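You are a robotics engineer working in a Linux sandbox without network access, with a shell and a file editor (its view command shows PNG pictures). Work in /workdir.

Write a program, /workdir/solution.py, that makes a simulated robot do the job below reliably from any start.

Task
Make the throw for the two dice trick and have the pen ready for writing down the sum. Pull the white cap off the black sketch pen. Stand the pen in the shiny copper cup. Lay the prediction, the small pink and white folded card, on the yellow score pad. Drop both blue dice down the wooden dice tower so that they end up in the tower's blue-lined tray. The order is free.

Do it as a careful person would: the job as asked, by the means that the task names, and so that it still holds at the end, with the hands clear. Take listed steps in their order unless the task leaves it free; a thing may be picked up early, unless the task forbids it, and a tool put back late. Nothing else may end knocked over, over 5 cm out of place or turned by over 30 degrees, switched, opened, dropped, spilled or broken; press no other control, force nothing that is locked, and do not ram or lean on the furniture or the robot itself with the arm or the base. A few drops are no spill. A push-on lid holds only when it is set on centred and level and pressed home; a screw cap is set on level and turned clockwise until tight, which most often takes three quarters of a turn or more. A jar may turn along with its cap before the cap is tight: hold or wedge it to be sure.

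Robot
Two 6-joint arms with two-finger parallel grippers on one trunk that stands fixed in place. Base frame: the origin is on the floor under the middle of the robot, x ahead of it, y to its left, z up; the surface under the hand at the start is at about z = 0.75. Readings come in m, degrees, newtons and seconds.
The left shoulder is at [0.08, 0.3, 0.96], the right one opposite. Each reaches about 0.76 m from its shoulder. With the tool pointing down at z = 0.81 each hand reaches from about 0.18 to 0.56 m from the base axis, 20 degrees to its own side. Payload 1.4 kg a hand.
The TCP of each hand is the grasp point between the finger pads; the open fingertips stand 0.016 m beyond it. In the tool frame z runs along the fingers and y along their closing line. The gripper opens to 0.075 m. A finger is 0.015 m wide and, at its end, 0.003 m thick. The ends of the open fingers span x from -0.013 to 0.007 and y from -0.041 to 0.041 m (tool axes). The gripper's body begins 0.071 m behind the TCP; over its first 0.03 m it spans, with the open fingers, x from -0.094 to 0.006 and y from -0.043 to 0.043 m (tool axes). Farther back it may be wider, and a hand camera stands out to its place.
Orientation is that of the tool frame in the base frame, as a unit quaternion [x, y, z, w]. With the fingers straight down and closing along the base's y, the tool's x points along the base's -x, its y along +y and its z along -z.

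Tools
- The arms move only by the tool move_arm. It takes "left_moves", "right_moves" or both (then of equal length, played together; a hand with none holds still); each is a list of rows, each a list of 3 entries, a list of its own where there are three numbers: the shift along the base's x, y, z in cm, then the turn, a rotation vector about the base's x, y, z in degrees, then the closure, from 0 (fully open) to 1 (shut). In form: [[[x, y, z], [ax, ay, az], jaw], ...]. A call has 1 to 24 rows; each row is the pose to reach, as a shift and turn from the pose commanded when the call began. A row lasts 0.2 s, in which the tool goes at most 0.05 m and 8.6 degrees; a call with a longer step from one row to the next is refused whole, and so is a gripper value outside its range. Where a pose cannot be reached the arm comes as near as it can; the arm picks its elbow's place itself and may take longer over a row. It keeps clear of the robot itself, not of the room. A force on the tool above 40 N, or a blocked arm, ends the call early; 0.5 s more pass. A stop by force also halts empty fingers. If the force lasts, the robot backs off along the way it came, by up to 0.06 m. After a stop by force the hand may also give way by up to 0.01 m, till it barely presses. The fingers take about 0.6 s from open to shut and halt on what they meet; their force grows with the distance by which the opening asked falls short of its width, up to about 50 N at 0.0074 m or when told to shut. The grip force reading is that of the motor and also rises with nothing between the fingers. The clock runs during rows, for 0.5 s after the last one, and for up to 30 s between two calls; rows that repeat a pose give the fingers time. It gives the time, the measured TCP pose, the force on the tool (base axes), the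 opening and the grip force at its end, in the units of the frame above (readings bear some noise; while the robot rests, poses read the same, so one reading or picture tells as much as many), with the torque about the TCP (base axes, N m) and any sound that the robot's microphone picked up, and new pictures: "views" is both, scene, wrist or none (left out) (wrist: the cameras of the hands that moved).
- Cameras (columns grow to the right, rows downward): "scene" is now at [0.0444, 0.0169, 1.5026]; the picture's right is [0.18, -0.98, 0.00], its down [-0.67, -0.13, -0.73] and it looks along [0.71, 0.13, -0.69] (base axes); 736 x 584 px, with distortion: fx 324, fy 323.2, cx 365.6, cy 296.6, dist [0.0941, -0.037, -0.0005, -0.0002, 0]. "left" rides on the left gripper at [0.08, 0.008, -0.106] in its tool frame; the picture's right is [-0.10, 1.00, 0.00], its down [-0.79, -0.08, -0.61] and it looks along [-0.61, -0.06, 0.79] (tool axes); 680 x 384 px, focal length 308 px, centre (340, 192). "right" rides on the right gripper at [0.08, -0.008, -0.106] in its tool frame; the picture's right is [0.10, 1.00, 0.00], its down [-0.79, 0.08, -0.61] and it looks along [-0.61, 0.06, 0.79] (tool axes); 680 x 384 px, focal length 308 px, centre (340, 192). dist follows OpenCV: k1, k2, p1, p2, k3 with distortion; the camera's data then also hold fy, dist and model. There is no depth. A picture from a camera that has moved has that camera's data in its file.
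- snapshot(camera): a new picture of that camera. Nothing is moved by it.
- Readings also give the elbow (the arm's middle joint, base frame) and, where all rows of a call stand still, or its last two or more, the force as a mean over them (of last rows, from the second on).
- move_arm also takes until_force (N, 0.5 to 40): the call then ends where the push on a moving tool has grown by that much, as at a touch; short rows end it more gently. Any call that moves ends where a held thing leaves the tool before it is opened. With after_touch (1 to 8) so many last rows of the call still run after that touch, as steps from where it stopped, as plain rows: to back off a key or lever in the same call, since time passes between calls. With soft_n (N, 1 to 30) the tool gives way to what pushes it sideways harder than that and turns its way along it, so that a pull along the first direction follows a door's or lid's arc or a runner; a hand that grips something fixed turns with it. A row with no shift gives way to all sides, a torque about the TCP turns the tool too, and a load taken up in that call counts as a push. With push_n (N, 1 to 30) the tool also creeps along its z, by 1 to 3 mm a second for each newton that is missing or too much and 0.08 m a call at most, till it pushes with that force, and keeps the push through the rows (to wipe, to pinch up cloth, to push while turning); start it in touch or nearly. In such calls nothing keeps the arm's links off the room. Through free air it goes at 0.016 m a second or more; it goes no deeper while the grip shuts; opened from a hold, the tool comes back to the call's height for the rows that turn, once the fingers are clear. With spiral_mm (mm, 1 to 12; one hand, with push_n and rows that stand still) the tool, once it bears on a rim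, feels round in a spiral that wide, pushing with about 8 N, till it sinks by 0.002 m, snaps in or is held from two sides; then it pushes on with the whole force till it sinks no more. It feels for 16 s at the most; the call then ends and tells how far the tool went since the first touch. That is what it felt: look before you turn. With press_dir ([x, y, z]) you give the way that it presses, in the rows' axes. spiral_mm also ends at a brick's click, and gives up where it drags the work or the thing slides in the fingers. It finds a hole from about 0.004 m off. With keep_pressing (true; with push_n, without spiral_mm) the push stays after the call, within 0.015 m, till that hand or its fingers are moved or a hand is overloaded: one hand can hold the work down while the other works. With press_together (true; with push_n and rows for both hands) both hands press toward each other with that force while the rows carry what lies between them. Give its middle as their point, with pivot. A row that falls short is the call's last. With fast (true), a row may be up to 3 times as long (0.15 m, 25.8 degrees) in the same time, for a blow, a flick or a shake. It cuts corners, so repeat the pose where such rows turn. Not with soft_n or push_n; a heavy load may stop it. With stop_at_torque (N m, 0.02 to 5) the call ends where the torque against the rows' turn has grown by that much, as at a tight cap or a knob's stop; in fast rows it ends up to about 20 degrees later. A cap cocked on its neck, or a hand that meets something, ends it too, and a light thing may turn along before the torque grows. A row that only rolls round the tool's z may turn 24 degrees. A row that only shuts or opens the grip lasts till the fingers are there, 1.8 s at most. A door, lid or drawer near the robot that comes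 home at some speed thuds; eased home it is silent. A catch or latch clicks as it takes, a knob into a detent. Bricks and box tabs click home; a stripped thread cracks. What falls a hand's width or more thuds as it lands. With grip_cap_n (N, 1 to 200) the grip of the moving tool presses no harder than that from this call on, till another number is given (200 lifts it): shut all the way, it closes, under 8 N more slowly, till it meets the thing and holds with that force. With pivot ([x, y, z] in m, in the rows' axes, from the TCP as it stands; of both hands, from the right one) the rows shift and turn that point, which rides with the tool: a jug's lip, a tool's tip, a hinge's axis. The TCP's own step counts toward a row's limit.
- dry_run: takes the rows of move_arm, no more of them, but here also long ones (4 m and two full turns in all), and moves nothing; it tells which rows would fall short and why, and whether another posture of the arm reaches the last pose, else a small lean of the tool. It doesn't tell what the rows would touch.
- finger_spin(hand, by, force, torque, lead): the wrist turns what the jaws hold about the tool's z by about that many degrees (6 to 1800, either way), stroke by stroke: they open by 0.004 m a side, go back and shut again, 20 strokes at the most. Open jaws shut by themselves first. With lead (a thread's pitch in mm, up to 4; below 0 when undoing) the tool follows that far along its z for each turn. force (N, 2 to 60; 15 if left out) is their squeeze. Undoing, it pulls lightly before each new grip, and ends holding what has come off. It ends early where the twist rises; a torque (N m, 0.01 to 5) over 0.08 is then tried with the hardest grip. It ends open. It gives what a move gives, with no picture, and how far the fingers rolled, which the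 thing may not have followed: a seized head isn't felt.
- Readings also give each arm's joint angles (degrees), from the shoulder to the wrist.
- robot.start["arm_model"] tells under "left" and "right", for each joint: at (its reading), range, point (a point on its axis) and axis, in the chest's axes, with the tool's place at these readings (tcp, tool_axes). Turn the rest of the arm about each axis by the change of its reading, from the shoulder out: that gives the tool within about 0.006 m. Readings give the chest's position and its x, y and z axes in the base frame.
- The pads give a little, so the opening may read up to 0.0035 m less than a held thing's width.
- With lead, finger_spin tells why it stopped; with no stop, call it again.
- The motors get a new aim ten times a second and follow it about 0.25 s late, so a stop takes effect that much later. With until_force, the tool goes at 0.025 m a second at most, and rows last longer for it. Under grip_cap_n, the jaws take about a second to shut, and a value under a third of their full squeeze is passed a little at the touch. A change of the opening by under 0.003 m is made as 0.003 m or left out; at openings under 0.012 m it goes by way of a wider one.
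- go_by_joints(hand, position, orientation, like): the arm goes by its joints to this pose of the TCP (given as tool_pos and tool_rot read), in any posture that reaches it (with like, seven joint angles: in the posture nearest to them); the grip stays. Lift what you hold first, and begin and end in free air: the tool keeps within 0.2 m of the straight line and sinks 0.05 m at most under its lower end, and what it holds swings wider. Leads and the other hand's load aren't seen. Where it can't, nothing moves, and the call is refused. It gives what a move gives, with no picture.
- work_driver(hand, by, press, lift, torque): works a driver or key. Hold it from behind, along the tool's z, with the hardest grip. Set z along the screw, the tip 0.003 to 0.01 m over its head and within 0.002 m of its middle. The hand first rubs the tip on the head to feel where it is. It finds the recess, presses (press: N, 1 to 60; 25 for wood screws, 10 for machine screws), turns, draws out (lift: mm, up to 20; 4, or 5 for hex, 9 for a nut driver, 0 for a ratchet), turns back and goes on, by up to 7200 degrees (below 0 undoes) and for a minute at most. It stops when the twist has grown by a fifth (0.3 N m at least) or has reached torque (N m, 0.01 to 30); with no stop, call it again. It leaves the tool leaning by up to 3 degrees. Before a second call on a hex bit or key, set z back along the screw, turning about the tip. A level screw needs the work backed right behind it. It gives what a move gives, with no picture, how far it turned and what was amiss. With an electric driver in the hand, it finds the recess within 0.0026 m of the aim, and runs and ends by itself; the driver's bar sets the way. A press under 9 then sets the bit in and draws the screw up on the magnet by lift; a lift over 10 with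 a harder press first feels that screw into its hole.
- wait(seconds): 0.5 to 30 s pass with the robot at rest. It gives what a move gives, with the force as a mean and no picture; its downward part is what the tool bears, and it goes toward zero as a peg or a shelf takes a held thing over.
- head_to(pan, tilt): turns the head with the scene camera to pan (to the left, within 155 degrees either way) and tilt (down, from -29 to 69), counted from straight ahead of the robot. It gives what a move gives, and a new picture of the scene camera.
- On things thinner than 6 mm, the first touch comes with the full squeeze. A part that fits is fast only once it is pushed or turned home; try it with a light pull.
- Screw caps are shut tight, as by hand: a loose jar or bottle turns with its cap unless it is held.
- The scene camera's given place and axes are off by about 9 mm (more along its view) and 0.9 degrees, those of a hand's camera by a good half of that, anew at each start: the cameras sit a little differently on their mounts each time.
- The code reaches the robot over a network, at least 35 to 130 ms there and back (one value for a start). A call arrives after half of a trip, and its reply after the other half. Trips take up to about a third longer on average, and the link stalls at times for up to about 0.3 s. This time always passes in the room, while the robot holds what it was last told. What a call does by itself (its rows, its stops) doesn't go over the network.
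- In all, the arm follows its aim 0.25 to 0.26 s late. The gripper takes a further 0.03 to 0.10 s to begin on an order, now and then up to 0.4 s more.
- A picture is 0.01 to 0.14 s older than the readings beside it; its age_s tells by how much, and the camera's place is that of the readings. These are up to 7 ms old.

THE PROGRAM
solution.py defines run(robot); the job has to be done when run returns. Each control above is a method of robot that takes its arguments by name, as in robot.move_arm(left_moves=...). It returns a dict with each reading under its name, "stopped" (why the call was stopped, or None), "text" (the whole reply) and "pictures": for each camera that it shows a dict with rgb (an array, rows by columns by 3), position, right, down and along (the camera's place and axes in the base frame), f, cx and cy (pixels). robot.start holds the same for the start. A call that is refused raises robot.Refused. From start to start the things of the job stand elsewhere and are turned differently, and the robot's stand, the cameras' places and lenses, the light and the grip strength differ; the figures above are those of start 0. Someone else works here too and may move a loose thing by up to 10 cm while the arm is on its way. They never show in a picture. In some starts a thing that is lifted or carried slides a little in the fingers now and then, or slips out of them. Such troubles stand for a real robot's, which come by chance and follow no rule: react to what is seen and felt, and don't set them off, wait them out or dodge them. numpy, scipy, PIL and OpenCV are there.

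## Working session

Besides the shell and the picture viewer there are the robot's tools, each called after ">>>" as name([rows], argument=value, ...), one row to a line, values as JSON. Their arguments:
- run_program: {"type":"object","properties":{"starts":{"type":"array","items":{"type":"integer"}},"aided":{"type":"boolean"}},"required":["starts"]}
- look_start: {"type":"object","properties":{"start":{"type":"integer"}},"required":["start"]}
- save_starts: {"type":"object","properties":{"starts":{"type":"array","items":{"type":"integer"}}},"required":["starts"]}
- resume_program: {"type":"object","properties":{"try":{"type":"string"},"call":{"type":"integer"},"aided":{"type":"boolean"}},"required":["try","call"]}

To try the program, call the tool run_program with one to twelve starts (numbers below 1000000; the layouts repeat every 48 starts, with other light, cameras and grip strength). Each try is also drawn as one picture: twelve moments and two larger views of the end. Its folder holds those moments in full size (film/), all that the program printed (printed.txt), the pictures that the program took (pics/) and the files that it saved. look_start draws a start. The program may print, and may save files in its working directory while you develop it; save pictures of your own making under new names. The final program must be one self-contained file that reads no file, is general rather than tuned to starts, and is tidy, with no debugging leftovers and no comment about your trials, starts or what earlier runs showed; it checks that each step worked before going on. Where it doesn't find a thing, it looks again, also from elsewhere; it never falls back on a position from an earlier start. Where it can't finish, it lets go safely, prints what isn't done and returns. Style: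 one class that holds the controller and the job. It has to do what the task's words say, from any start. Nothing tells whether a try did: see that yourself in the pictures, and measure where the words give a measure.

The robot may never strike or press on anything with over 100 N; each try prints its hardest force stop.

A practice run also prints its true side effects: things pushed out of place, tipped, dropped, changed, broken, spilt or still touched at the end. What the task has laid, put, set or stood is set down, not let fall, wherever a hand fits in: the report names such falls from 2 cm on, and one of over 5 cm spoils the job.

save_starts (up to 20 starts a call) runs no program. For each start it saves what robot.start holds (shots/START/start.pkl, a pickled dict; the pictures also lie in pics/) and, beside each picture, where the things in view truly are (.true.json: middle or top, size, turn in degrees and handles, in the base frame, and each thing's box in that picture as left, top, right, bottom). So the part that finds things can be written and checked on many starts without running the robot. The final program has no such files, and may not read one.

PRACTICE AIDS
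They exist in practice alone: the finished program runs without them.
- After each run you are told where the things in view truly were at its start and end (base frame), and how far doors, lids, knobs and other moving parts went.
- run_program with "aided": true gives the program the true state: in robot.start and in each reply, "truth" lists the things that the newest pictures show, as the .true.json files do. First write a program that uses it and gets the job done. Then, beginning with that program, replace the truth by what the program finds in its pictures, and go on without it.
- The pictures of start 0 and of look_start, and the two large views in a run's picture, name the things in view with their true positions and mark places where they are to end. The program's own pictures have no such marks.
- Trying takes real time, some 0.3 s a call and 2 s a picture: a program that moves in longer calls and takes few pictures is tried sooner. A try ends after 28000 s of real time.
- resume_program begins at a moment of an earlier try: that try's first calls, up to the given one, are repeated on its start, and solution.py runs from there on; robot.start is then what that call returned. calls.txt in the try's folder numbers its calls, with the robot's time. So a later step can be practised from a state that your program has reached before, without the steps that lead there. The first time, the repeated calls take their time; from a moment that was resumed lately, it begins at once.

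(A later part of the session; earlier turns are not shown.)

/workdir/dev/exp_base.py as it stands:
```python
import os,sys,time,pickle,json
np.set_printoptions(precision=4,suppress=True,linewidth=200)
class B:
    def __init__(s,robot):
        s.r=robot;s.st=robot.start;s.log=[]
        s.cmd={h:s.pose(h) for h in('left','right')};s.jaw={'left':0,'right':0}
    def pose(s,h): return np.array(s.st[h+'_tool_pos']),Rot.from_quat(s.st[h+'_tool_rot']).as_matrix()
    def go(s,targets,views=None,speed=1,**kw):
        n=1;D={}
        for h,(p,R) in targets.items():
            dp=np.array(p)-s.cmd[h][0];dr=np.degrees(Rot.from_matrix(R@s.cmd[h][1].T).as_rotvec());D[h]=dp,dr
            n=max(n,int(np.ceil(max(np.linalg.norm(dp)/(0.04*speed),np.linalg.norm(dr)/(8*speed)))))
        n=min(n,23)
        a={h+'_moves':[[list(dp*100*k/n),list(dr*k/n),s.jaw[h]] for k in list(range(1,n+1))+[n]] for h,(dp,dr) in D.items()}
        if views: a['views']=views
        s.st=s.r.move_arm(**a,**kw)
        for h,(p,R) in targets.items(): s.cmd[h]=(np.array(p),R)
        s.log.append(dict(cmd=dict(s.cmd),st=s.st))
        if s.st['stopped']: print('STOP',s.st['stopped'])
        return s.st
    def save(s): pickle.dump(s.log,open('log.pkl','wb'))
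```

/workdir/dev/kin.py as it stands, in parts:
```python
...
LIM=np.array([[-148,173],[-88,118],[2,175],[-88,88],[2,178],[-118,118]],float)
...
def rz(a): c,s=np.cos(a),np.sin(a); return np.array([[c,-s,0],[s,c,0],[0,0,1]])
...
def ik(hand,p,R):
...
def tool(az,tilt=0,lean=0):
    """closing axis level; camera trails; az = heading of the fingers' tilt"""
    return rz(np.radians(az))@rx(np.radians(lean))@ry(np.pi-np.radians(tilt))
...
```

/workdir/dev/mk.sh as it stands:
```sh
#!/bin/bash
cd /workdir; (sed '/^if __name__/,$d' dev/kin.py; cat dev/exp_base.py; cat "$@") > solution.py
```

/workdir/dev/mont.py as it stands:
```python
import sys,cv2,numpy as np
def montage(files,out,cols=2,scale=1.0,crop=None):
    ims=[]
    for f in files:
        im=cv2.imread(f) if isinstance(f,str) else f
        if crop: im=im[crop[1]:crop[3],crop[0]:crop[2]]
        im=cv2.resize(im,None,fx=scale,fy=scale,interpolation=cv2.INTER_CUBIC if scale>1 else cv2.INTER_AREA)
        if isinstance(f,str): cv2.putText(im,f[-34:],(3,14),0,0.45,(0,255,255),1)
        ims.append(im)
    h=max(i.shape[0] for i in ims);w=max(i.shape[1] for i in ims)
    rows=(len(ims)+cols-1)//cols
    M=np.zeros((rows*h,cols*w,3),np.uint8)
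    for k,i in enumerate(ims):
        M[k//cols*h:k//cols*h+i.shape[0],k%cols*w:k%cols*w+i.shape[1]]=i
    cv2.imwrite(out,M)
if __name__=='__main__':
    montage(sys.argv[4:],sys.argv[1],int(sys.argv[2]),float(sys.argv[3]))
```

```bash
cd /workdir; ls -R runs/002_start0 | head -60; cut -c1-420 runs/002_start0/printed.txt | head -75; cat runs/002_start0/calls.txt | cut -c1-200 | head -5
```

```text
runs/002_start0:
calls.txt
film
film.png
log.pkl
pics
printed.txt
solution.py

runs/002_start0/film:
00_0s.png
01_5s.png
02_5s.png
03_11s.png
04_11s.png
05_19s.png
06_19s.png
07_26s.png
08_26s.png
09_28s.png
10_28s.png
11_28s.png

runs/002_start0/pics:
000_left.json
000_left.png
000_right.json
000_right.png
000_scene.json
000_scene.png
003_scene.json
003_scene.png
005_left.json
005_left.png
006_left.json
006_left.png
008_left.json
008_left.png
009_left.json
009_left.png
010_left.json
010_left.png
011_left.json
011_left.png
013_left.json
013_left.png
014_left.json
014_left.png
015_left.json
015_left.png
017_left.json
017_left.png
018_scene.json
018_scene.png
/workdir/runs/002_start0 True ['Refused', 'start']
time: 4.0
left_tool_pos: [0.1489, 0.5519, 0.9495]
left_tool_rot: [-0.571, 0.821, 0.002, 0.001]
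left_force: [-1.2, -4.2, -2.4]
left_ft_torque: [0.04, -0.04, -0.03]
left_width: 0.0749
left_gripper_force: 0.0
left_joint angles: [-70.4, 8.6, 0.0, 102.2, 68.9, 90.1, -0.8]
left_elbow: [0.08, 0.356, 1.221]
right_tool_pos: [0.1481, -0.5488, 0.952]
right_tool_rot: [0.572, 0.82, -0.003, 0.002]
right_force: [-1.2, 2.6, -0.7]
right_ft_torque: [0.01, -0.02, 0.02]
right_width: 0.0749
right_gripper_force: 0.0
right_joint angles: [-70.4, 7.8, 0.0, 102.5, 69.3, 90.1, -0.6]
right_elbow: [0.0791, -0.353, 1.2218]
left joints allow a turn about the tool's z of: [120.0, -120.0]
right joints allow a turn about the tool's z of: [120.0, -120.0]
chest position: [0.0001, 0.0001, 0.96]
chest axes: [[1.0, 0.0, 0.0], [0.0, 1.0, 0.0], [0.0, 0.0, 1.0]]
head pan, tilt: [10.6, 43.4]
time: 5.1
left_tool_pos: [0.149, 0.552, 0.9496]
left_tool_rot: [-0.571, 0.821, 0.003, 0.002]
left_force: [-2.1, -4.0, -1.5]
left_ft_torque: [0.05, -0.04, -0.05]
left_width: 0.0749
left_gripper_force: 0.0
left_joint angles: [-70.4, 8.6, 0.0, 102.2, 68.9, 90.1, -0.8]
left_elbow: [0.08, 0.356, 1.221]
right_tool_pos: [0.1481, -0.5489, 0.9521]
right_tool_rot: [0.572, 0.82, -0.003, 0.002]
right_force: [-0.9, 2.8, -0.5]
right_ft_torque: [-0.05, 0.02, 0.05]
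right_width: 0.0749
right_gripper_force: 0.1
right_joint angles: [-70.4, 7.8, 0.0, 102.5, 69.3, 90.1, -0.6]
right_elbow: [0.0791, -0.353, 1.2218]
chest position: [0.0001, 0.0001, 0.96]
chest axes: [[1.0, 0.0, 0.0], [0.0, 1.0, 0.0], [0.0, 0.0, 1.0]]
head pan, tilt: [0.1, 54.9]
[0.45, 0.2, 0.9] [-0.0225  0.0188  0.0098] [ 0.2122 -3.0659 -0.1435] [10.4, 47.7, 0.0, 56.4, 87.7, 88.0, 10.1] [10.4379 47.7257 56.4299 87.6288 88.089  10.1255] [-7.7, 2.1, -1.0] 9.3
[0.45, 0.15, 0.86] [-0.0241  0.016   0.0015] [-0.8625 -1.5928  0.6609] [19.9, 37.9, 0.0, 80.9, 59.4, 89.7, 0.5] [19.9361 37.9774 80.7284 59.5013 89.7427  0.6011] [3.1, -1.3, -1.0] 10.8
[0.46, 0.1, 0.82] [-0.0244  0.0165  0.0089] [-1.5672 -2.308   0.4545] [26.2, 45.7, 0.0, 74.9, 56.6, 89.6, -3.3] [26.2361 45.7152 74.9364 56.5839 89.6256 -3.3003] [-4.6, 3.4, 0.3] 12.0
[0.5, 0.1, 0.82] [-0.0223  0.017   0.0025] [-0.9529 -1.925   0.3932] [23.4, 37.1, 0.0, 92.3, 28.6, 87.7, -5.8] [23.4099 37.0333 92.3429 28.5846 87.7887 -5.7892] [4.8, -2.0, 0.0] 13.4
[0.5, 0.2, 0.86] [-0.0249  0.0139  0.007 ] [-2.9978 -0.081   0.162 ] [16.3, 38.8, 0.0, 77.9, 62.3, 87.1, -73.5] [ 16.2994  38.7809  77.91    62.3851  87.1468 -73.5155] [-4.8, 0.9, -0.4] 15.8
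[0.5, 0.2, 0.86] [-0.0226  0.013   0.0081] [-0.4583 -2.9787 -0.3437] [10.8, 45.1, 0.0, 66.9, 65.0, 90.1, 10.4] [10.744  45.1729 66.7379 65.077  90.096  10.3977] [-5.6, 0.4, -0.8] 18.9
[0.5, 0.2, 0.86] [-0.0249  0.0134  0.0015] [ 2.1356 -0.4883 -0.6097] [7.2, 40.9, 0.0, 75.7, 63.0, 92.2, 66.6] [ 7.1825 41.021  75.5442 63.2056 92.1787 66.5684] [5.6, -0.5, -0.3] 21.3
[0.5, 0.2, 0.86] [-0.0248  0.0184  0.0095] [ 0.2291 -2.6351  0.3437] [10.3, 44.8, 0.0, 67.2, 65.4, 90.7, 10.7] [10.2969 44.7817 67.1421 65.5265 90.7039 10.625 ] [-5.6, 1.3, -0.5] 23.7
[0.65, 0.1, 0.86] [-0.0209  0.0164  0.0123] [-0.9471 -2.8112  0.3493] [17.6, 49.3, 0.0, 66.9, 20.8, 88.8, -1.5] [17.6212 49.2892 66.8453 20.9164 88.6637 -1.5267] [-4.2, 0.7, 0.7] 25.6
[0.45, 0.15, 0.86] [-0.0223  0.0147  0.003 ] [-1.1477 -1.8913 -0.0359] [20.0, 38.1, 0.0, 80.2, 59.6, 89.6, 0.1] [20.0195 37.999  80.2852 59.546  89.5685 -0.0082] [6.7, -1.7, -1.8] 27.6
time: 27.6
left_tool_pos: [0.4277, 0.1647, 0.863]
left_tool_rot: [0.174, 0.985, -0.007, 0.018]
left_force: [6.7, -1.7, -1.8]
left_ft_torque: [-0.09, -0.03, -0.03]
left_width: 0.0749
left_gripper_force: 0.2
left_joint angles: [20.0, 38.1, 0.0, 80.2, 59.6, 89.6, 0.1]
left_elbow: [0.2319, 0.2371, 1.1681]
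right_tool_pos: [0.1481, -0.5493, 0.9524]
right_tool_rot: [0.572, 0.82, -0.003, 0.002]
right_force: [-0.5, 1.0, -0.6]
right_ft_torque: [0.0, -0.01, 0.07]
right_width: 0.0749
right_gripper_force: 0.0
right_joint angles: [-70.4, 7.9, 0.0, 102.4, 69.4, 90.1, -0.6]
right_elbow: [0.0791, -0.353, 1.2218]
left joints allow a turn about the tool's z of: [120.0, -120.0]
chest position: [0.0001, 0.0001, 0.96]
chest axes: [[1.0, 0.0, 0.0], [0.0, 1.0, 0.0], [0.0, 0.0, 1.0]]
head pan, tilt: [0.1, 54.9]
dict_keys(['stopped', 'text', 'time', 'left_tool_pos', 'left_tool_rot', 'left_force', 'left_ft_torque', 'left_width', 'left_gripper_force', 'left_joint angles', 'left_elbow', 'right_tool_pos', 'right_tool_rot', 'right_force', 'right_ft_torque', 'right_width', 'right_gripper_force', 'right_joint angles', 'right_elbow', "left joints allow a turn about the tool's z of", 'chest position', 'chest axes', 'head pan, tilt', 
1 1.4 s move_arm
2 4.0 s move_arm
3 5.1 s head_to
4 7.7 s move_arm
5 9.3 s move_arm
```

View /workdir/runs/002_start0/film.png

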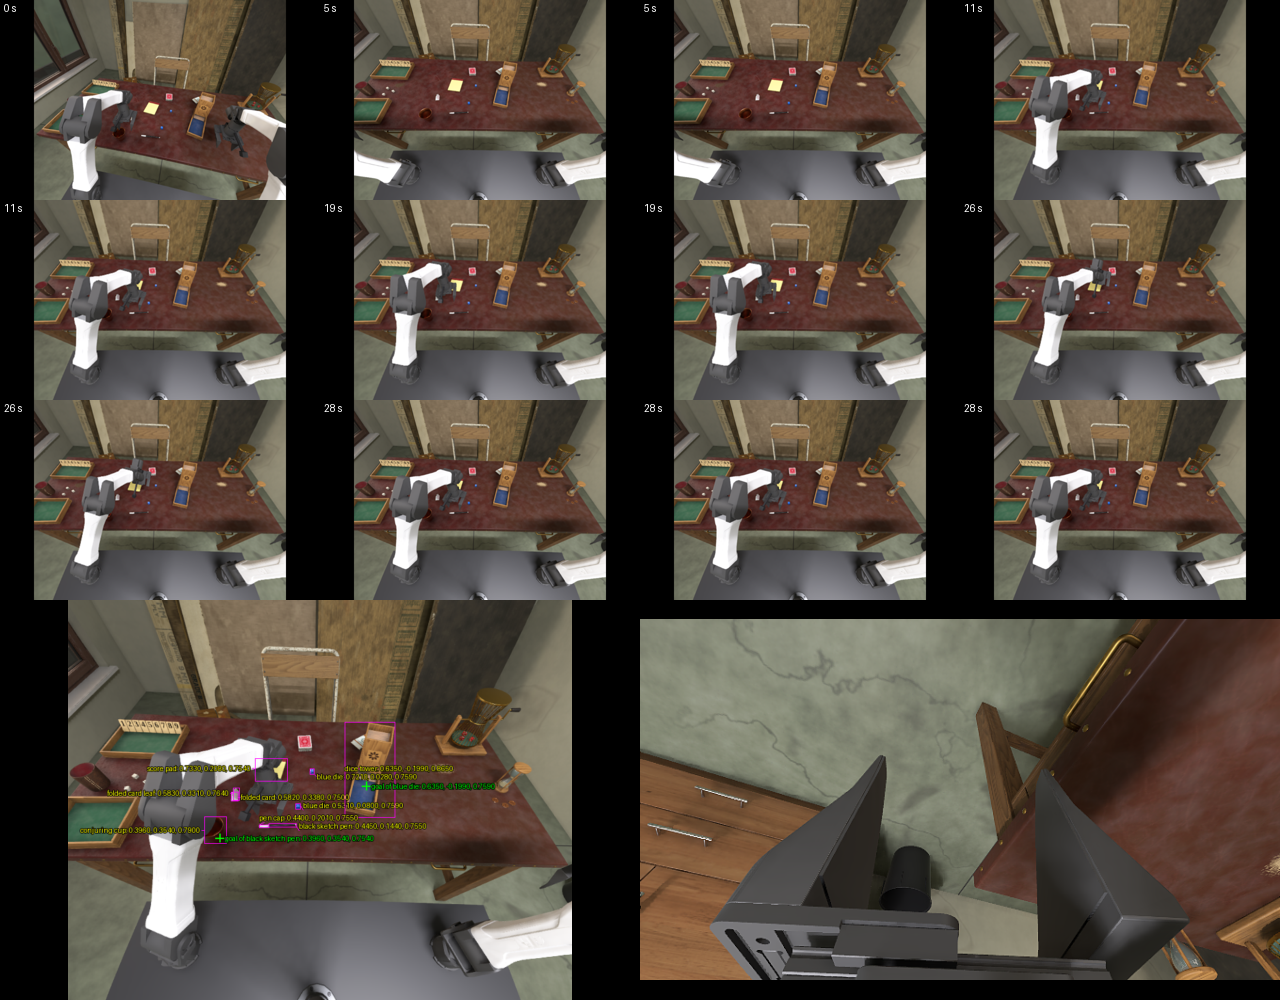

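```bash
cd /workdir; python3 - <<'E'
import sys;sys.path.insert(0,'dev')
from mont import *
montage(['runs/002_start0/pics/003_scene.png'],'view/a.png',1,2.0,(0,140,736,420))
import glob
montage(sorted(glob.glob('runs/002_start0/pics/0*_left.png'))[2:8],'view/b.png',2,1)
E
```

```text
(no output)
```

View /workdir/view/a.png

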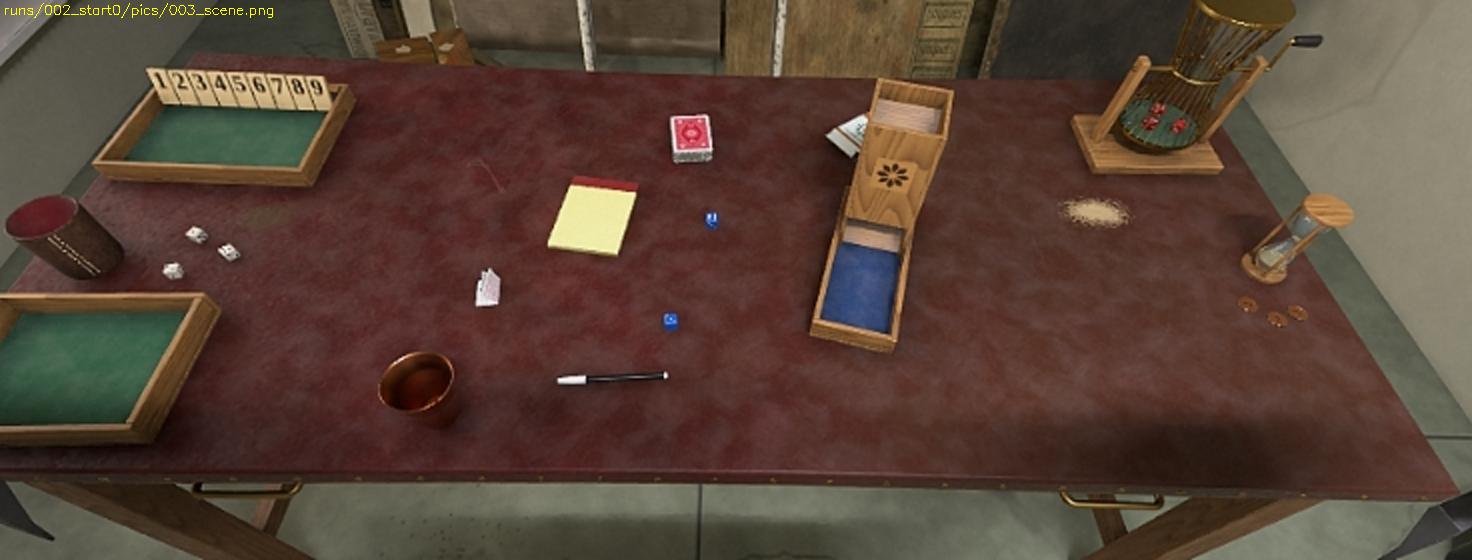

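View /workdir/view/b.png

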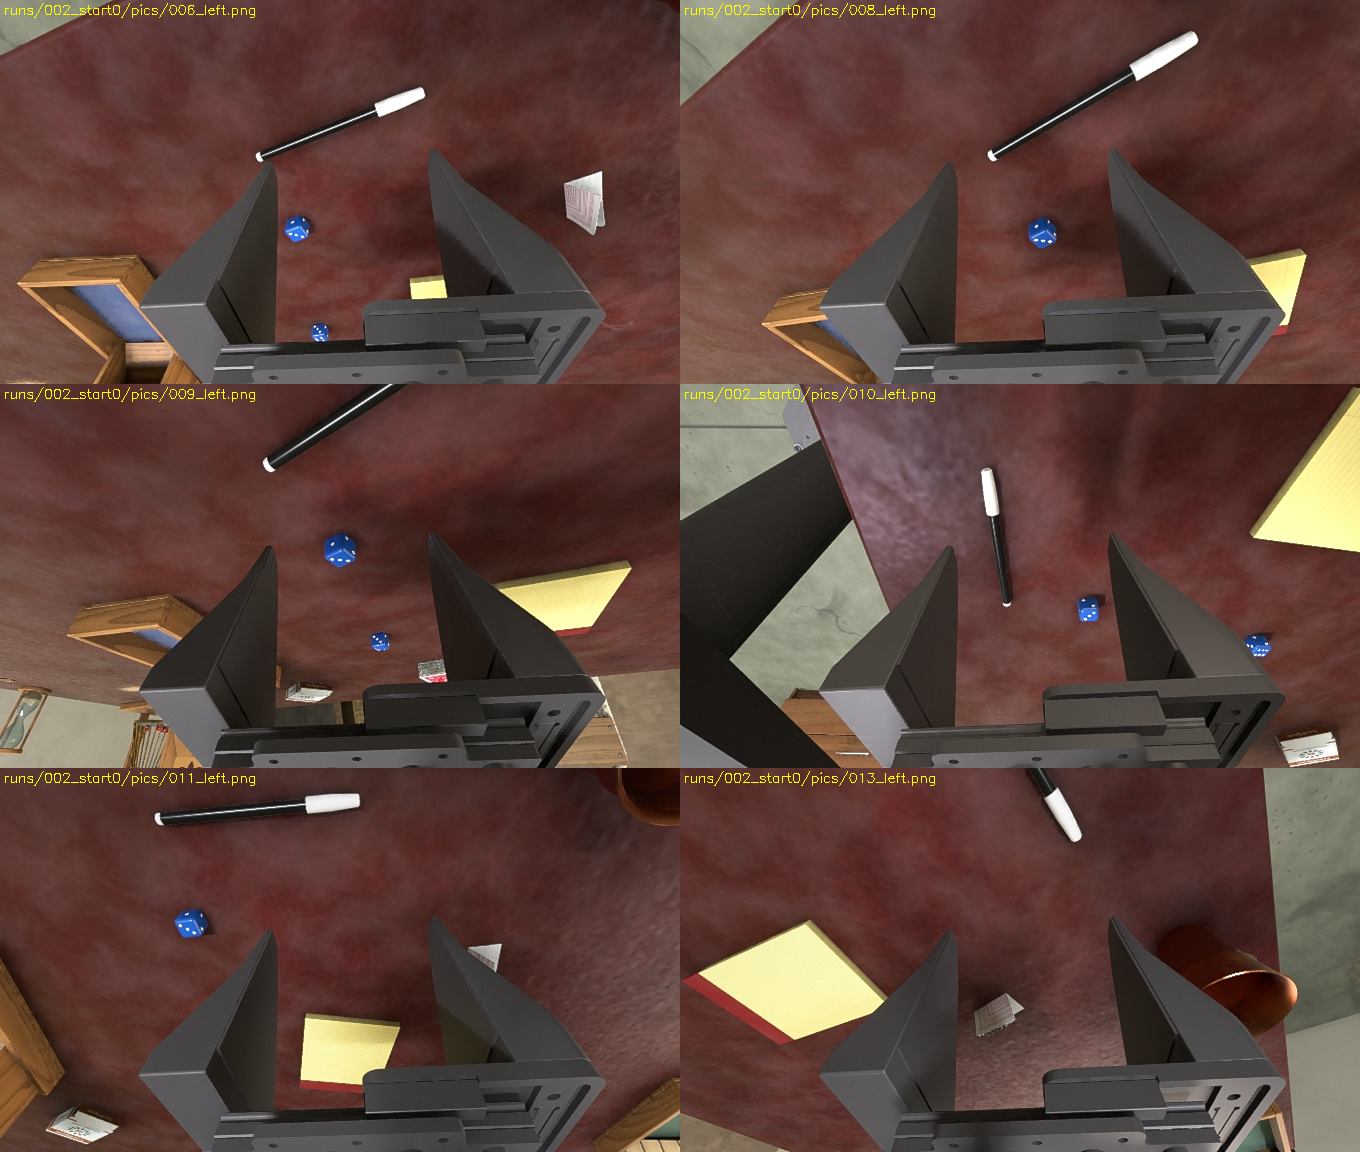

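```bash
cd /workdir; cat >> dev/exp_base.py <<'E'
def ok(h,p,R,m=4):
    q,sl=ik(h,np.array(p,float),R)
    return sl>0.004 and (q>LIM[:,0]+m).all() and (q<LIM[:,1]-m).all()
def park(b):
    b.go({'left':([0.27,0.3,0.93],tool(0,0)),'right':([0.27,-0.3,0.93],tool(0,0))})
    b.go({'left':([0.15,0.52,0.95],tool(70,0)),'right':([0.15,-0.52,0.95],tool(-70,0))})
E
cat > dev/exp2.py <<'E'
def run(robot):
    b=B(robot)
    park(b)
    for j in (0,0.5,1,0):
        b.jaw={'left':j,'right':j};b.go(dict(b.cmd));b.go(dict(b.cmd),views='wrist');print(b.st['left_width'],b.st['left_gripper_force'])
    b.go({'left':([0.27,0.3,0.93],tool(0,0)),'right':([0.27,-0.3,0.93],tool(0,0))})
    for L,R in [(([0.33,0.12,0.93],tool(0,0)),([0.33,-0.12,0.98],tool(90,25))),(([0.33,0.12,0.93],tool(-90,0)),([0.33,-0.12,0.98],tool(90,25))),(([0.33,0.10,0.93],tool(60,0)),([0.33,-0.18,0.98],tool(90,25))),(([0.33,0.10,0.93],tool(0,0)),([0.33,-0.18,1.02],tool(90,45)))]:
        print(ok('left',*L),ok('right',*R))
        b.go({'left':L,'right':R},views='both')
    b.save()
E
dev/mk.sh dev/exp2.py
```

```text
(no output)
```

>>> run_program(starts=[1])

```text
start 1: the program ran to its end; ended at 30 s after 15 calls; force stops 0; side effects: none; picture: runs/003_start1/film.png
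truly, at the start (base frame, m): black sketch pen middle [0.395, 0.044, 0.755], turned -85.0 degrees; copper cup top [0.523, 0.268, 0.754], turned 41.0 degrees; folded card middle [0.425, 0.218, 0.75], turned -178.0 degrees; score pad middle [0.648, 0.022, 0.754], turned -123.0 degrees; blue die middle [0.395, -0.07, 0.759], turned 75.0 degrees; dice tower middle [0.677, -0.336, 0.865], turned 23.0 degrees; blue die middle [0.715, -0.148, 0.759], turned -17.0 degrees; folded card leaf middle [0.425, 0.225, 0.764], turned to 0.3 degrees (shut -50.0, open 120.0); conjuring cup middle [0.523, 0.268, 0.79], turned 41.0 degrees; pen cap middle [0.39, 0.101, 0.755], turned -85.0 degrees; dice drawer middle [0.479, 0.5, 0.643], slid to 0.0 (shut 0.0, open 0.3); white die middle [0.585, 0.595, 0.758], turned -40.0 degrees; paper drawer middle [0.479, -0.6, 0.643], slid to 0.0 (shut 0.0, open 0.3); white die middle [0.55, 0.65, 0.758], turned -78.0 degrees; dice tray middle [0.395, 0.685, 0.769], turned -88.0 degrees; white die middle [0.615, 0.65, 0.758], turned -110.0 degrees
truly, at the end (base frame, m): black sketch pen middle [0.395, 0.044, 0.755], turned -85.0 degrees; copper cup top [0.523, 0.268, 0.754], turned 41.0 degrees; folded card middle [0.425, 0.218, 0.75], turned -178.0 degrees; score pad middle [0.648, 0.022, 0.754], turned -123.0 degrees; blue die middle [0.395, -0.07, 0.759], turned 75.0 degrees; dice tower middle [0.677, -0.336, 0.865], turned 23.0 degrees; blue die middle [0.715, -0.148, 0.759], turned -17.0 degrees; pen cap middle [0.39, 0.101, 0.755], turned -85.0 degrees; folded card leaf middle [0.425, 0.225, 0.764], turned to 0.3 degrees (shut -50.0, open 120.0); conjuring cup middle [0.523, 0.268, 0.79], turned 41.0 degrees
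truly, parts that move: folded card leaf turns from -50 (shut) to 120 (open) degrees: 0.3 at the start, 0.3 to 0.3 on the way, 0.3 at the end; dice drawer slides from 0 (shut) to 300 (open) mm: 0 at the start, 0 to 0 on the way, 0 at the end; paper drawer slides from 0 (shut) to 300 (open) mm: 0 at the start, 0 to 0 on the way, 0 at the end
0.075 0.1
0.0381 0.0
0.0 40.2
0.0745 0.0
True True
True True
True True
True True
```

```bash
cd /workdir; ls runs/003_start1/pics/*.png | tr '\n' ' '; python3 - <<'E'
import sys;sys.path.insert(0,'dev')
from mont import *
import glob
f=sorted(glob.glob('runs/003_start1/pics/0*_right.png'))
montage([f[2],f[3]]+f[-4:],'view/b.png',2,1)
E
```

```text
runs/003_start1/pics/000_left.png runs/003_start1/pics/000_right.png runs/003_start1/pics/000_scene.png runs/003_start1/pics/005_left.png runs/003_start1/pics/005_right.png runs/003_start1/pics/007_left.png runs/003_start1/pics/007_right.png runs/003_start1/pics/010_left.png runs/003_start1/pics/010_right.png runs/003_start1/pics/012_left.png runs/003_start1/pics/012_right.png runs/003_start1/pics/015_left.png runs/003_start1/pics/015_right.png runs/003_start1/pics/015_scene.png runs/003_start1/pics/016_left.png runs/003_start1/pics/016_right.png runs/003_start1/pics/016_scene.png runs/003_start1/pics/017_left.png runs/003_start1/pics/017_right.png runs/003_start1/pics/017_scene.png runs/003_start1/pics/018_left.png runs/003_start1/pics/018_right.png runs/003_start1/pics/018_scene.png 
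```

View /workdir/view/b.png

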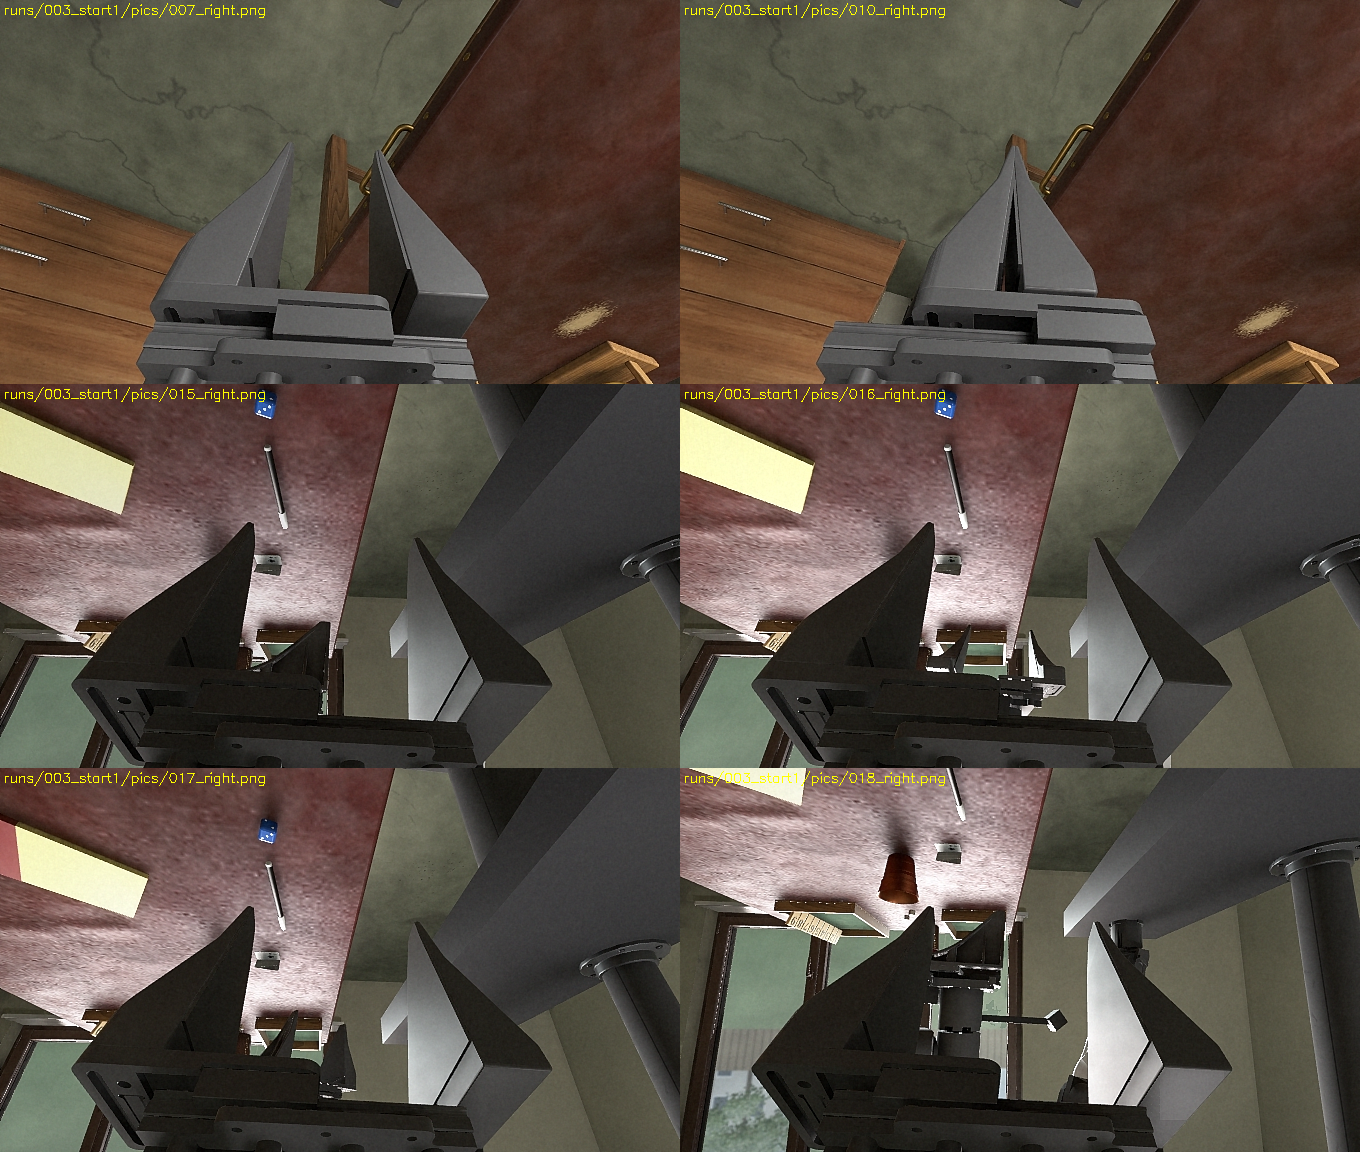

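```bash
cd /workdir; cat > dev/exp2.py <<'E'
def run(robot):
    b=B(robot)
    b.go({'left':([0.27,0.3,0.93],tool(0,0)),'right':([0.27,-0.3,0.93],tool(0,0))})
    L=([0.30,0.06,1.05],tool(-90,52))
    b.go({'left':([0.30,0.2,1.0],tool(-45,25))})
    for R in [([0.26,-0.13,0.90],tool(0,0)),([0.30,-0.13,0.90],tool(90,0)),([0.28,-0.13,0.97],tool(0,0)),([0.30,-0.13,0.97],tool(90,0)),([0.30,-0.13,0.95],tool(-80,0))]:
        print(ok('left',*L),ok('right',*R))
        b.go({'left':L,'right':R},views='wrist')
        print(b.pose('left')[0],b.pose('right')[0])
    b.save()
E
dev/mk.sh dev/exp2.py; python3 - <<'E'
import sys;sys.path.insert(0,'/workdir/dev')
from kin import *
for p,R in [([0.26,-0.13,0.90],tool(0,0)),([0.30,-0.13,0.90],tool(90,0)),([0.28,-0.13,0.97],tool(0,0)),([0.30,-0.13,0.97],tool(90,0)),([0.30,-0.13,0.95],tool(-80,0))]: print(ik('right',np.array(p),R))
print(ik('left',np.array([0.30,0.06,1.05]),tool(-90,52)))
E
```

```text
(array([ 34.86574871,   8.38593938, 114.07855923,  57.53550139,
        90.        ,  34.86574871]), np.float64(0.18536950922476653))
(array([ 41.72232405,  13.41191093, 108.00587709,  58.58221198,
        90.        , -48.27767595]), np.float64(0.1648568762051536))
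(array([32.77908067,  9.15674515, 96.95203197, 73.89122288, 90.        ,
       32.77908067]), np.float64(0.1300833207435867))
(array([ 41.72232405,  10.80994257,  94.9986126 ,  74.19144483,
        90.        , -48.27767595]), np.float64(0.12430206604535321))
(array([ 27.08980509,   1.78003671, 109.62982659,  68.5901367 ,
        90.        , 107.08980509]), np.float64(0.17024830101575683))
(array([ 29.54653694,  -7.46013527, 104.87576196,  50.32515286,
        46.72236256, -47.36392939]), np.float64(0.15466459066195187))
```

>>> run_program(starts=[0])

```text
start 0: the program ran to its end; ended at 21 s after 7 calls; force stops 0; side effects: none; picture: runs/004_start0/film.png
truly, at the start (base frame, m): black sketch pen middle [0.445, 0.144, 0.755], turned -85.0 degrees; copper cup top [0.396, 0.354, 0.754], turned -2.0 degrees; folded card middle [0.582, 0.338, 0.75], turned 8.0 degrees; score pad middle [0.733, 0.208, 0.754], turned -98.0 degrees; blue die middle [0.531, 0.08, 0.759], turned -82.0 degrees; dice tower middle [0.635, -0.199, 0.865], turned -105.0 degrees; blue die middle [0.721, 0.028, 0.759], turned 0.0 degrees; conjuring cup middle [0.396, 0.354, 0.79], turned -2.0 degrees; pen cap middle [0.44, 0.201, 0.755], turned -85.0 degrees; folded card leaf middle [0.583, 0.331, 0.764], turned to 0.3 degrees (shut -50.0, open 120.0); paper drawer middle [0.529, -0.5, 0.643], slid to 0.0 (shut 0.0, open 0.3); dice drawer middle [0.529, 0.6, 0.643], slid to 0.0 (shut 0.0, open 0.3)
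truly, at the end (base frame, m): black sketch pen middle [0.445, 0.144, 0.755], turned -85.0 degrees; score pad middle [0.733, 0.208, 0.754], turned -98.0 degrees; blue die middle [0.531, 0.08, 0.759], turned -82.0 degrees; dice tower middle [0.635, -0.199, 0.865], turned -105.0 degrees; blue die middle [0.721, 0.028, 0.759], turned 0.0 degrees; pen cap middle [0.44, 0.201, 0.755], turned -85.0 degrees; conjuring cup middle [0.396, 0.354, 0.79], turned -2.0 degrees
truly, parts that move: folded card leaf turns from -50 (shut) to 120 (open) degrees: 0.3 at the start, 0.3 to 0.3 on the way, 0.3 at the end; paper drawer slides from 0 (shut) to 300 (open) mm: 0 at the start, 0 to 0 on the way, 0 at the end; dice drawer slides from 0 (shut) to 300 (open) mm: 0 at the start, 0 to 0 on the way, 0 at the end
True True
[0.2969 0.0639 1.0496] [ 0.257  -0.1315  0.9016]
True True
[0.297  0.0637 1.0498] [ 0.3014 -0.1305  0.8998]
True True
[0.297  0.0636 1.05  ] [ 0.2795 -0.1288  0.9667]
True True
[0.297  0.0635 1.0501] [ 0.301  -0.1295  0.9682]
True True
[0.2971 0.0635 1.0504] [ 0.2991 -0.1296  0.9486]
```

```bash
cd /workdir; python3 - <<'E'
import sys;sys.path.insert(0,'dev')
from mont import *
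import glob
f=sorted(glob.glob('runs/004_start0/pics/0*_left.png'))
ims=[(255*(cv2.imread(x)/255)**0.7).astype(np.uint8) for x in f[1:]]
montage(ims,'view/b.png',3,1.6,(170,60,500,340))
E
```

```text
(no output)
```

View /workdir/view/b.png

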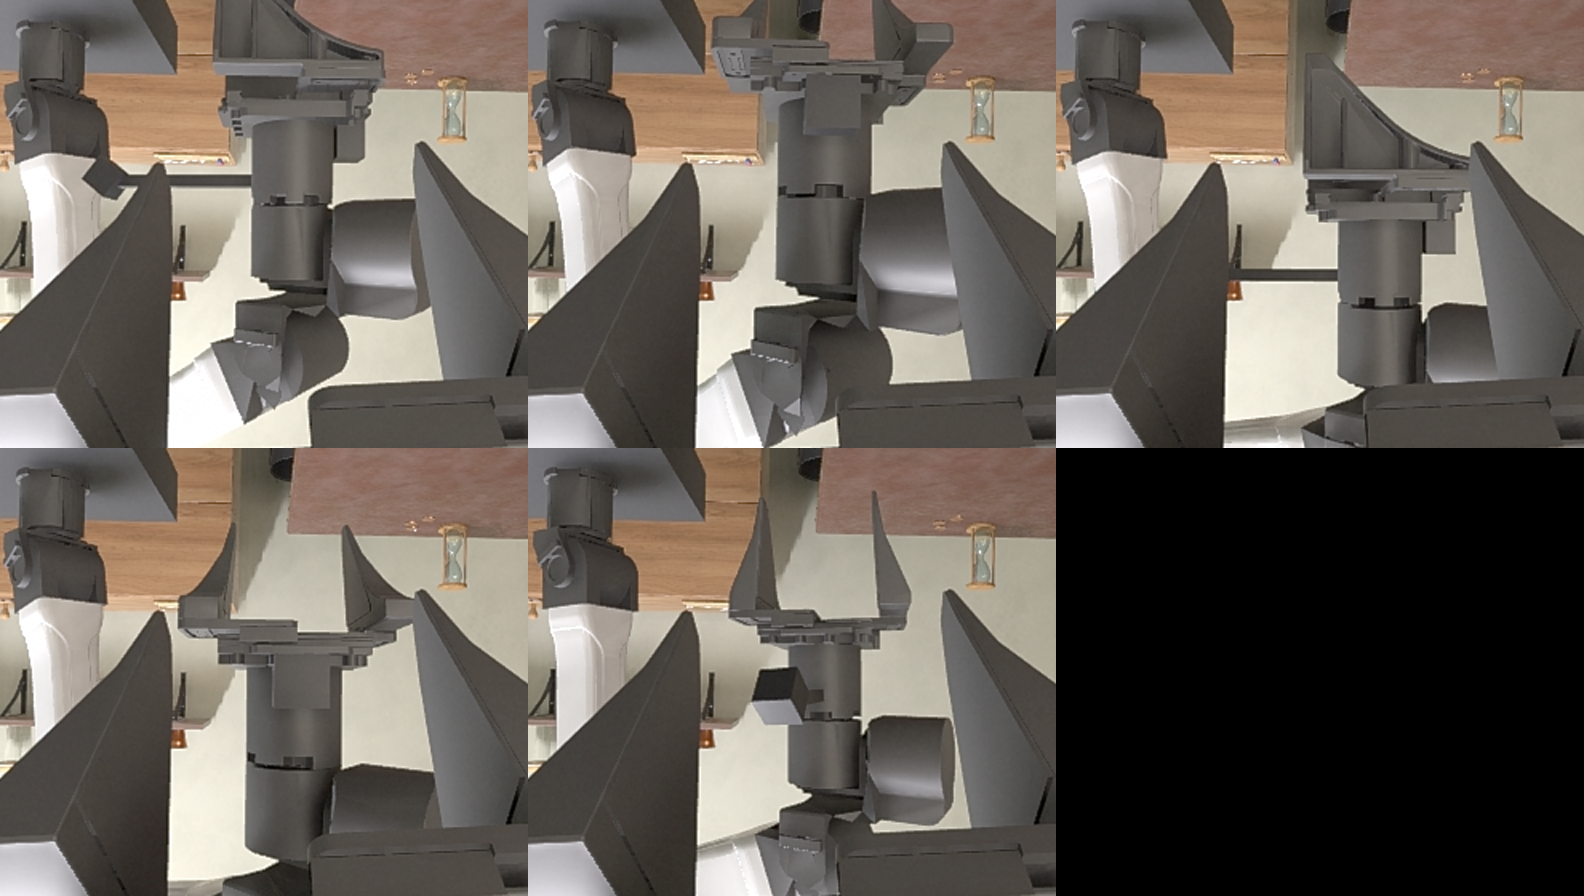

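```bash
cd /workdir; cat > dev/util.py <<'E'
import sys,json,pickle,os,glob,numpy as np,cv2
sys.path.insert(0,'/workdir/dev')
from kin import *
from mont import montage
np.set_printoptions(precision=4,suppress=True,linewidth=200)
def proj(p,P):
    R=np.array([p['right'],p['down'],p['along']]);q=(np.atleast_2d(P)-p['position'])@R.T;x,y=q[:,0]/q[:,2],q[:,1]/q[:,2]
    if 'dist' in p:
        k=p['dist'];r2=x*x+y*y;g=1+k[0]*r2+k[1]*r2*r2+k[4]*r2**3
        x,y=x*g+2*k[2]*x*y+k[3]*(r2+2*x*x),y*g+k[2]*(r2+2*y*y)+2*k[3]*x*y
    return np.stack([p['f']*x+p['cx'],p.get('fy',p['f'])*y+p['cy']],1)
def pose(st,h): return np.array(st[h+'_tool_pos']),Rot.from_quat(st[h+'_tool_rot']).as_matrix()
E
python3 - <<'E'
import sys;sys.path.insert(0,'/workdir/dev')
from util import *
log=pickle.load(open('runs/004_start0/log.pkl','rb'))
out=[]
for e in [log[-3],log[-1]]:
    st=e['st'];pic=st['pictures']['left'];P,R=pose(st,'right')
    # orthographic resample on a plane through the tool
    if len(out)==0: A=lambda a,b:np.stack([a,0*a+0.0375*np.sign(-(R.T@(P-pic['position']))[1]),b],-1)
    else: A=lambda a,b:np.stack([0*a+0.005,a,b],-1)
    a,b=np.meshgrid(np.arange(-0.14,0.12,0.0004),np.arange(-0.22,0.04,0.0004))
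    uv=proj(pic,(A(a,b).reshape(-1,3)@R.T+P)).reshape(*a.shape,2).astype(np.float32)
    im=cv2.remap((255*(pic['rgb'][...,::-1]/255)**0.7).astype(np.uint8),uv[...,0],uv[...,1],cv2.INTER_CUBIC)
    for k in range(0,650,50):
        cv2.line(im,(k,0),(k,650),(0,255,0),1);cv2.line(im,(0,k),(650,k),(0,255,0),1)
        cv2.putText(im,'%d'%(-140+k*.4),(k+2,12),0,.4,(0,0,255));cv2.putText(im,'%d'%(-220+k*.4),(2,k-2),0,.4,(0,0,255))
    out.append(im)
montage(out,'view/a.png',2,1)
E
```

```text
(no output)
```

View /workdir/view/a.png

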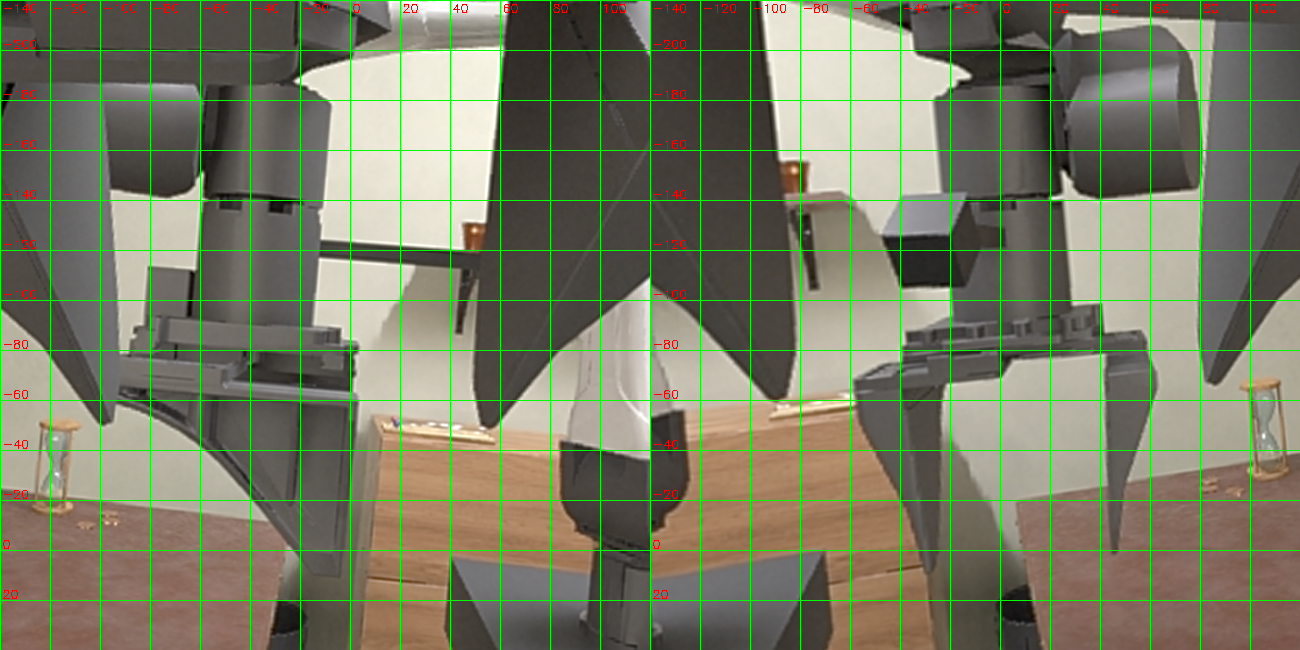

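```bash
cd /workdir; cat > dev/exp3.py <<'E'
PTS=np.array([[0,.04,.016],[0,-.04,.016],[0,0,0],[.006,.06,-.06],[.006,-.06,-.06],[-.094,.06,-.06],[-.094,-.06,-.06],[-.045,.06,-.06],[-.045,-.06,-.06],[-.094,0,-.06],[.1,0,-.11],[.05,0,-.11],[-.044,0,-.166],[-.12,0,-.166],[-.05,.05,-.03],[-.05,-.05,-.03]])
def run(robot):
    b=B(robot)
    park(b)
    st=robot.head_to(pan=0,tilt=55);b.log.append(dict(cmd=dict(b.cmd),st=st))
    T={t['name']:t for t in st['truth']};tw=T['dice tower'];cup=np.array(T['conjuring cup']['centre'])
    def clear(h,p,R):
        if not ok(h,p,R): return False
        X=PTS@R.T+p
        if X[:,2].min()<0.80: return False
        l=(X-tw['centre'])@rz(np.radians(tw['yaw']))
        if ((abs(l[:,0])<0.1)&(l[:,1]>-0.02)&(l[:,1]<0.18)&(X[:,2]<1.03)).any(): return False
        if ((abs(l[:,0])<0.09)&(abs(l[:,1])<0.17)&(X[:,2]<0.82)).any(): return False
        if ((np.hypot(*(X-cup)[:,:2].T)<0.075)&(X[:,2]<0.86)).any(): return False
        return True
    rng=np.random.default_rng(int(abs(tw['yaw'])))
    for h,sg in(('left',1),('right',-1)):
        b.go({h:([0.27,0.3*sg,0.93],tool(0,0))})
        k=0
        for it in range(20000):
            p=np.array([rng.uniform(.33,.68),sg*rng.uniform(-.12,.42),rng.uniform(.82,.92)])
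            az=np.degrees(np.arctan2(p[1]-.3*sg,p[0]-.06))
            R=tool(np.clip(az+rng.uniform(-90,90),-85,40),rng.uniform(-25,25),rng.uniform(-15,15))
            p0,R0=b.cmd[h];dr=Rot.from_matrix(R@R0.T).as_rotvec()
            if not all(clear(h,p0+(p-p0)*t,Rot.from_rotvec(dr*t).as_matrix()@R0) for t in np.linspace(1,0.1,12)): continue
            b.go({h:(p,R)},views='wrist');k+=1
            if k%4==0:
                for d in([0.015,0,0],[0,0.015,0],[0,0,0.015],[0,0,0]):
                    if ok(h,p+d,R,1): b.go({h:(p+d,R)},views='wrist')
            if k==12: break
        p0,R0=b.cmd[h]
        b.go({h:([p0[0]*0.5+0.15,p0[1],0.95],R0)}) if ok(h,[p0[0]*0.5+0.15,p0[1],0.95],R0) else None
        b.go({h:([0.27,0.3*sg,0.93],tool(0,0))});b.go({h:([0.15,0.52*sg,0.95],tool(70*sg,0))})
    b.save()
E
dev/mk.sh dev/exp3.py
```

```text
(no output)
```

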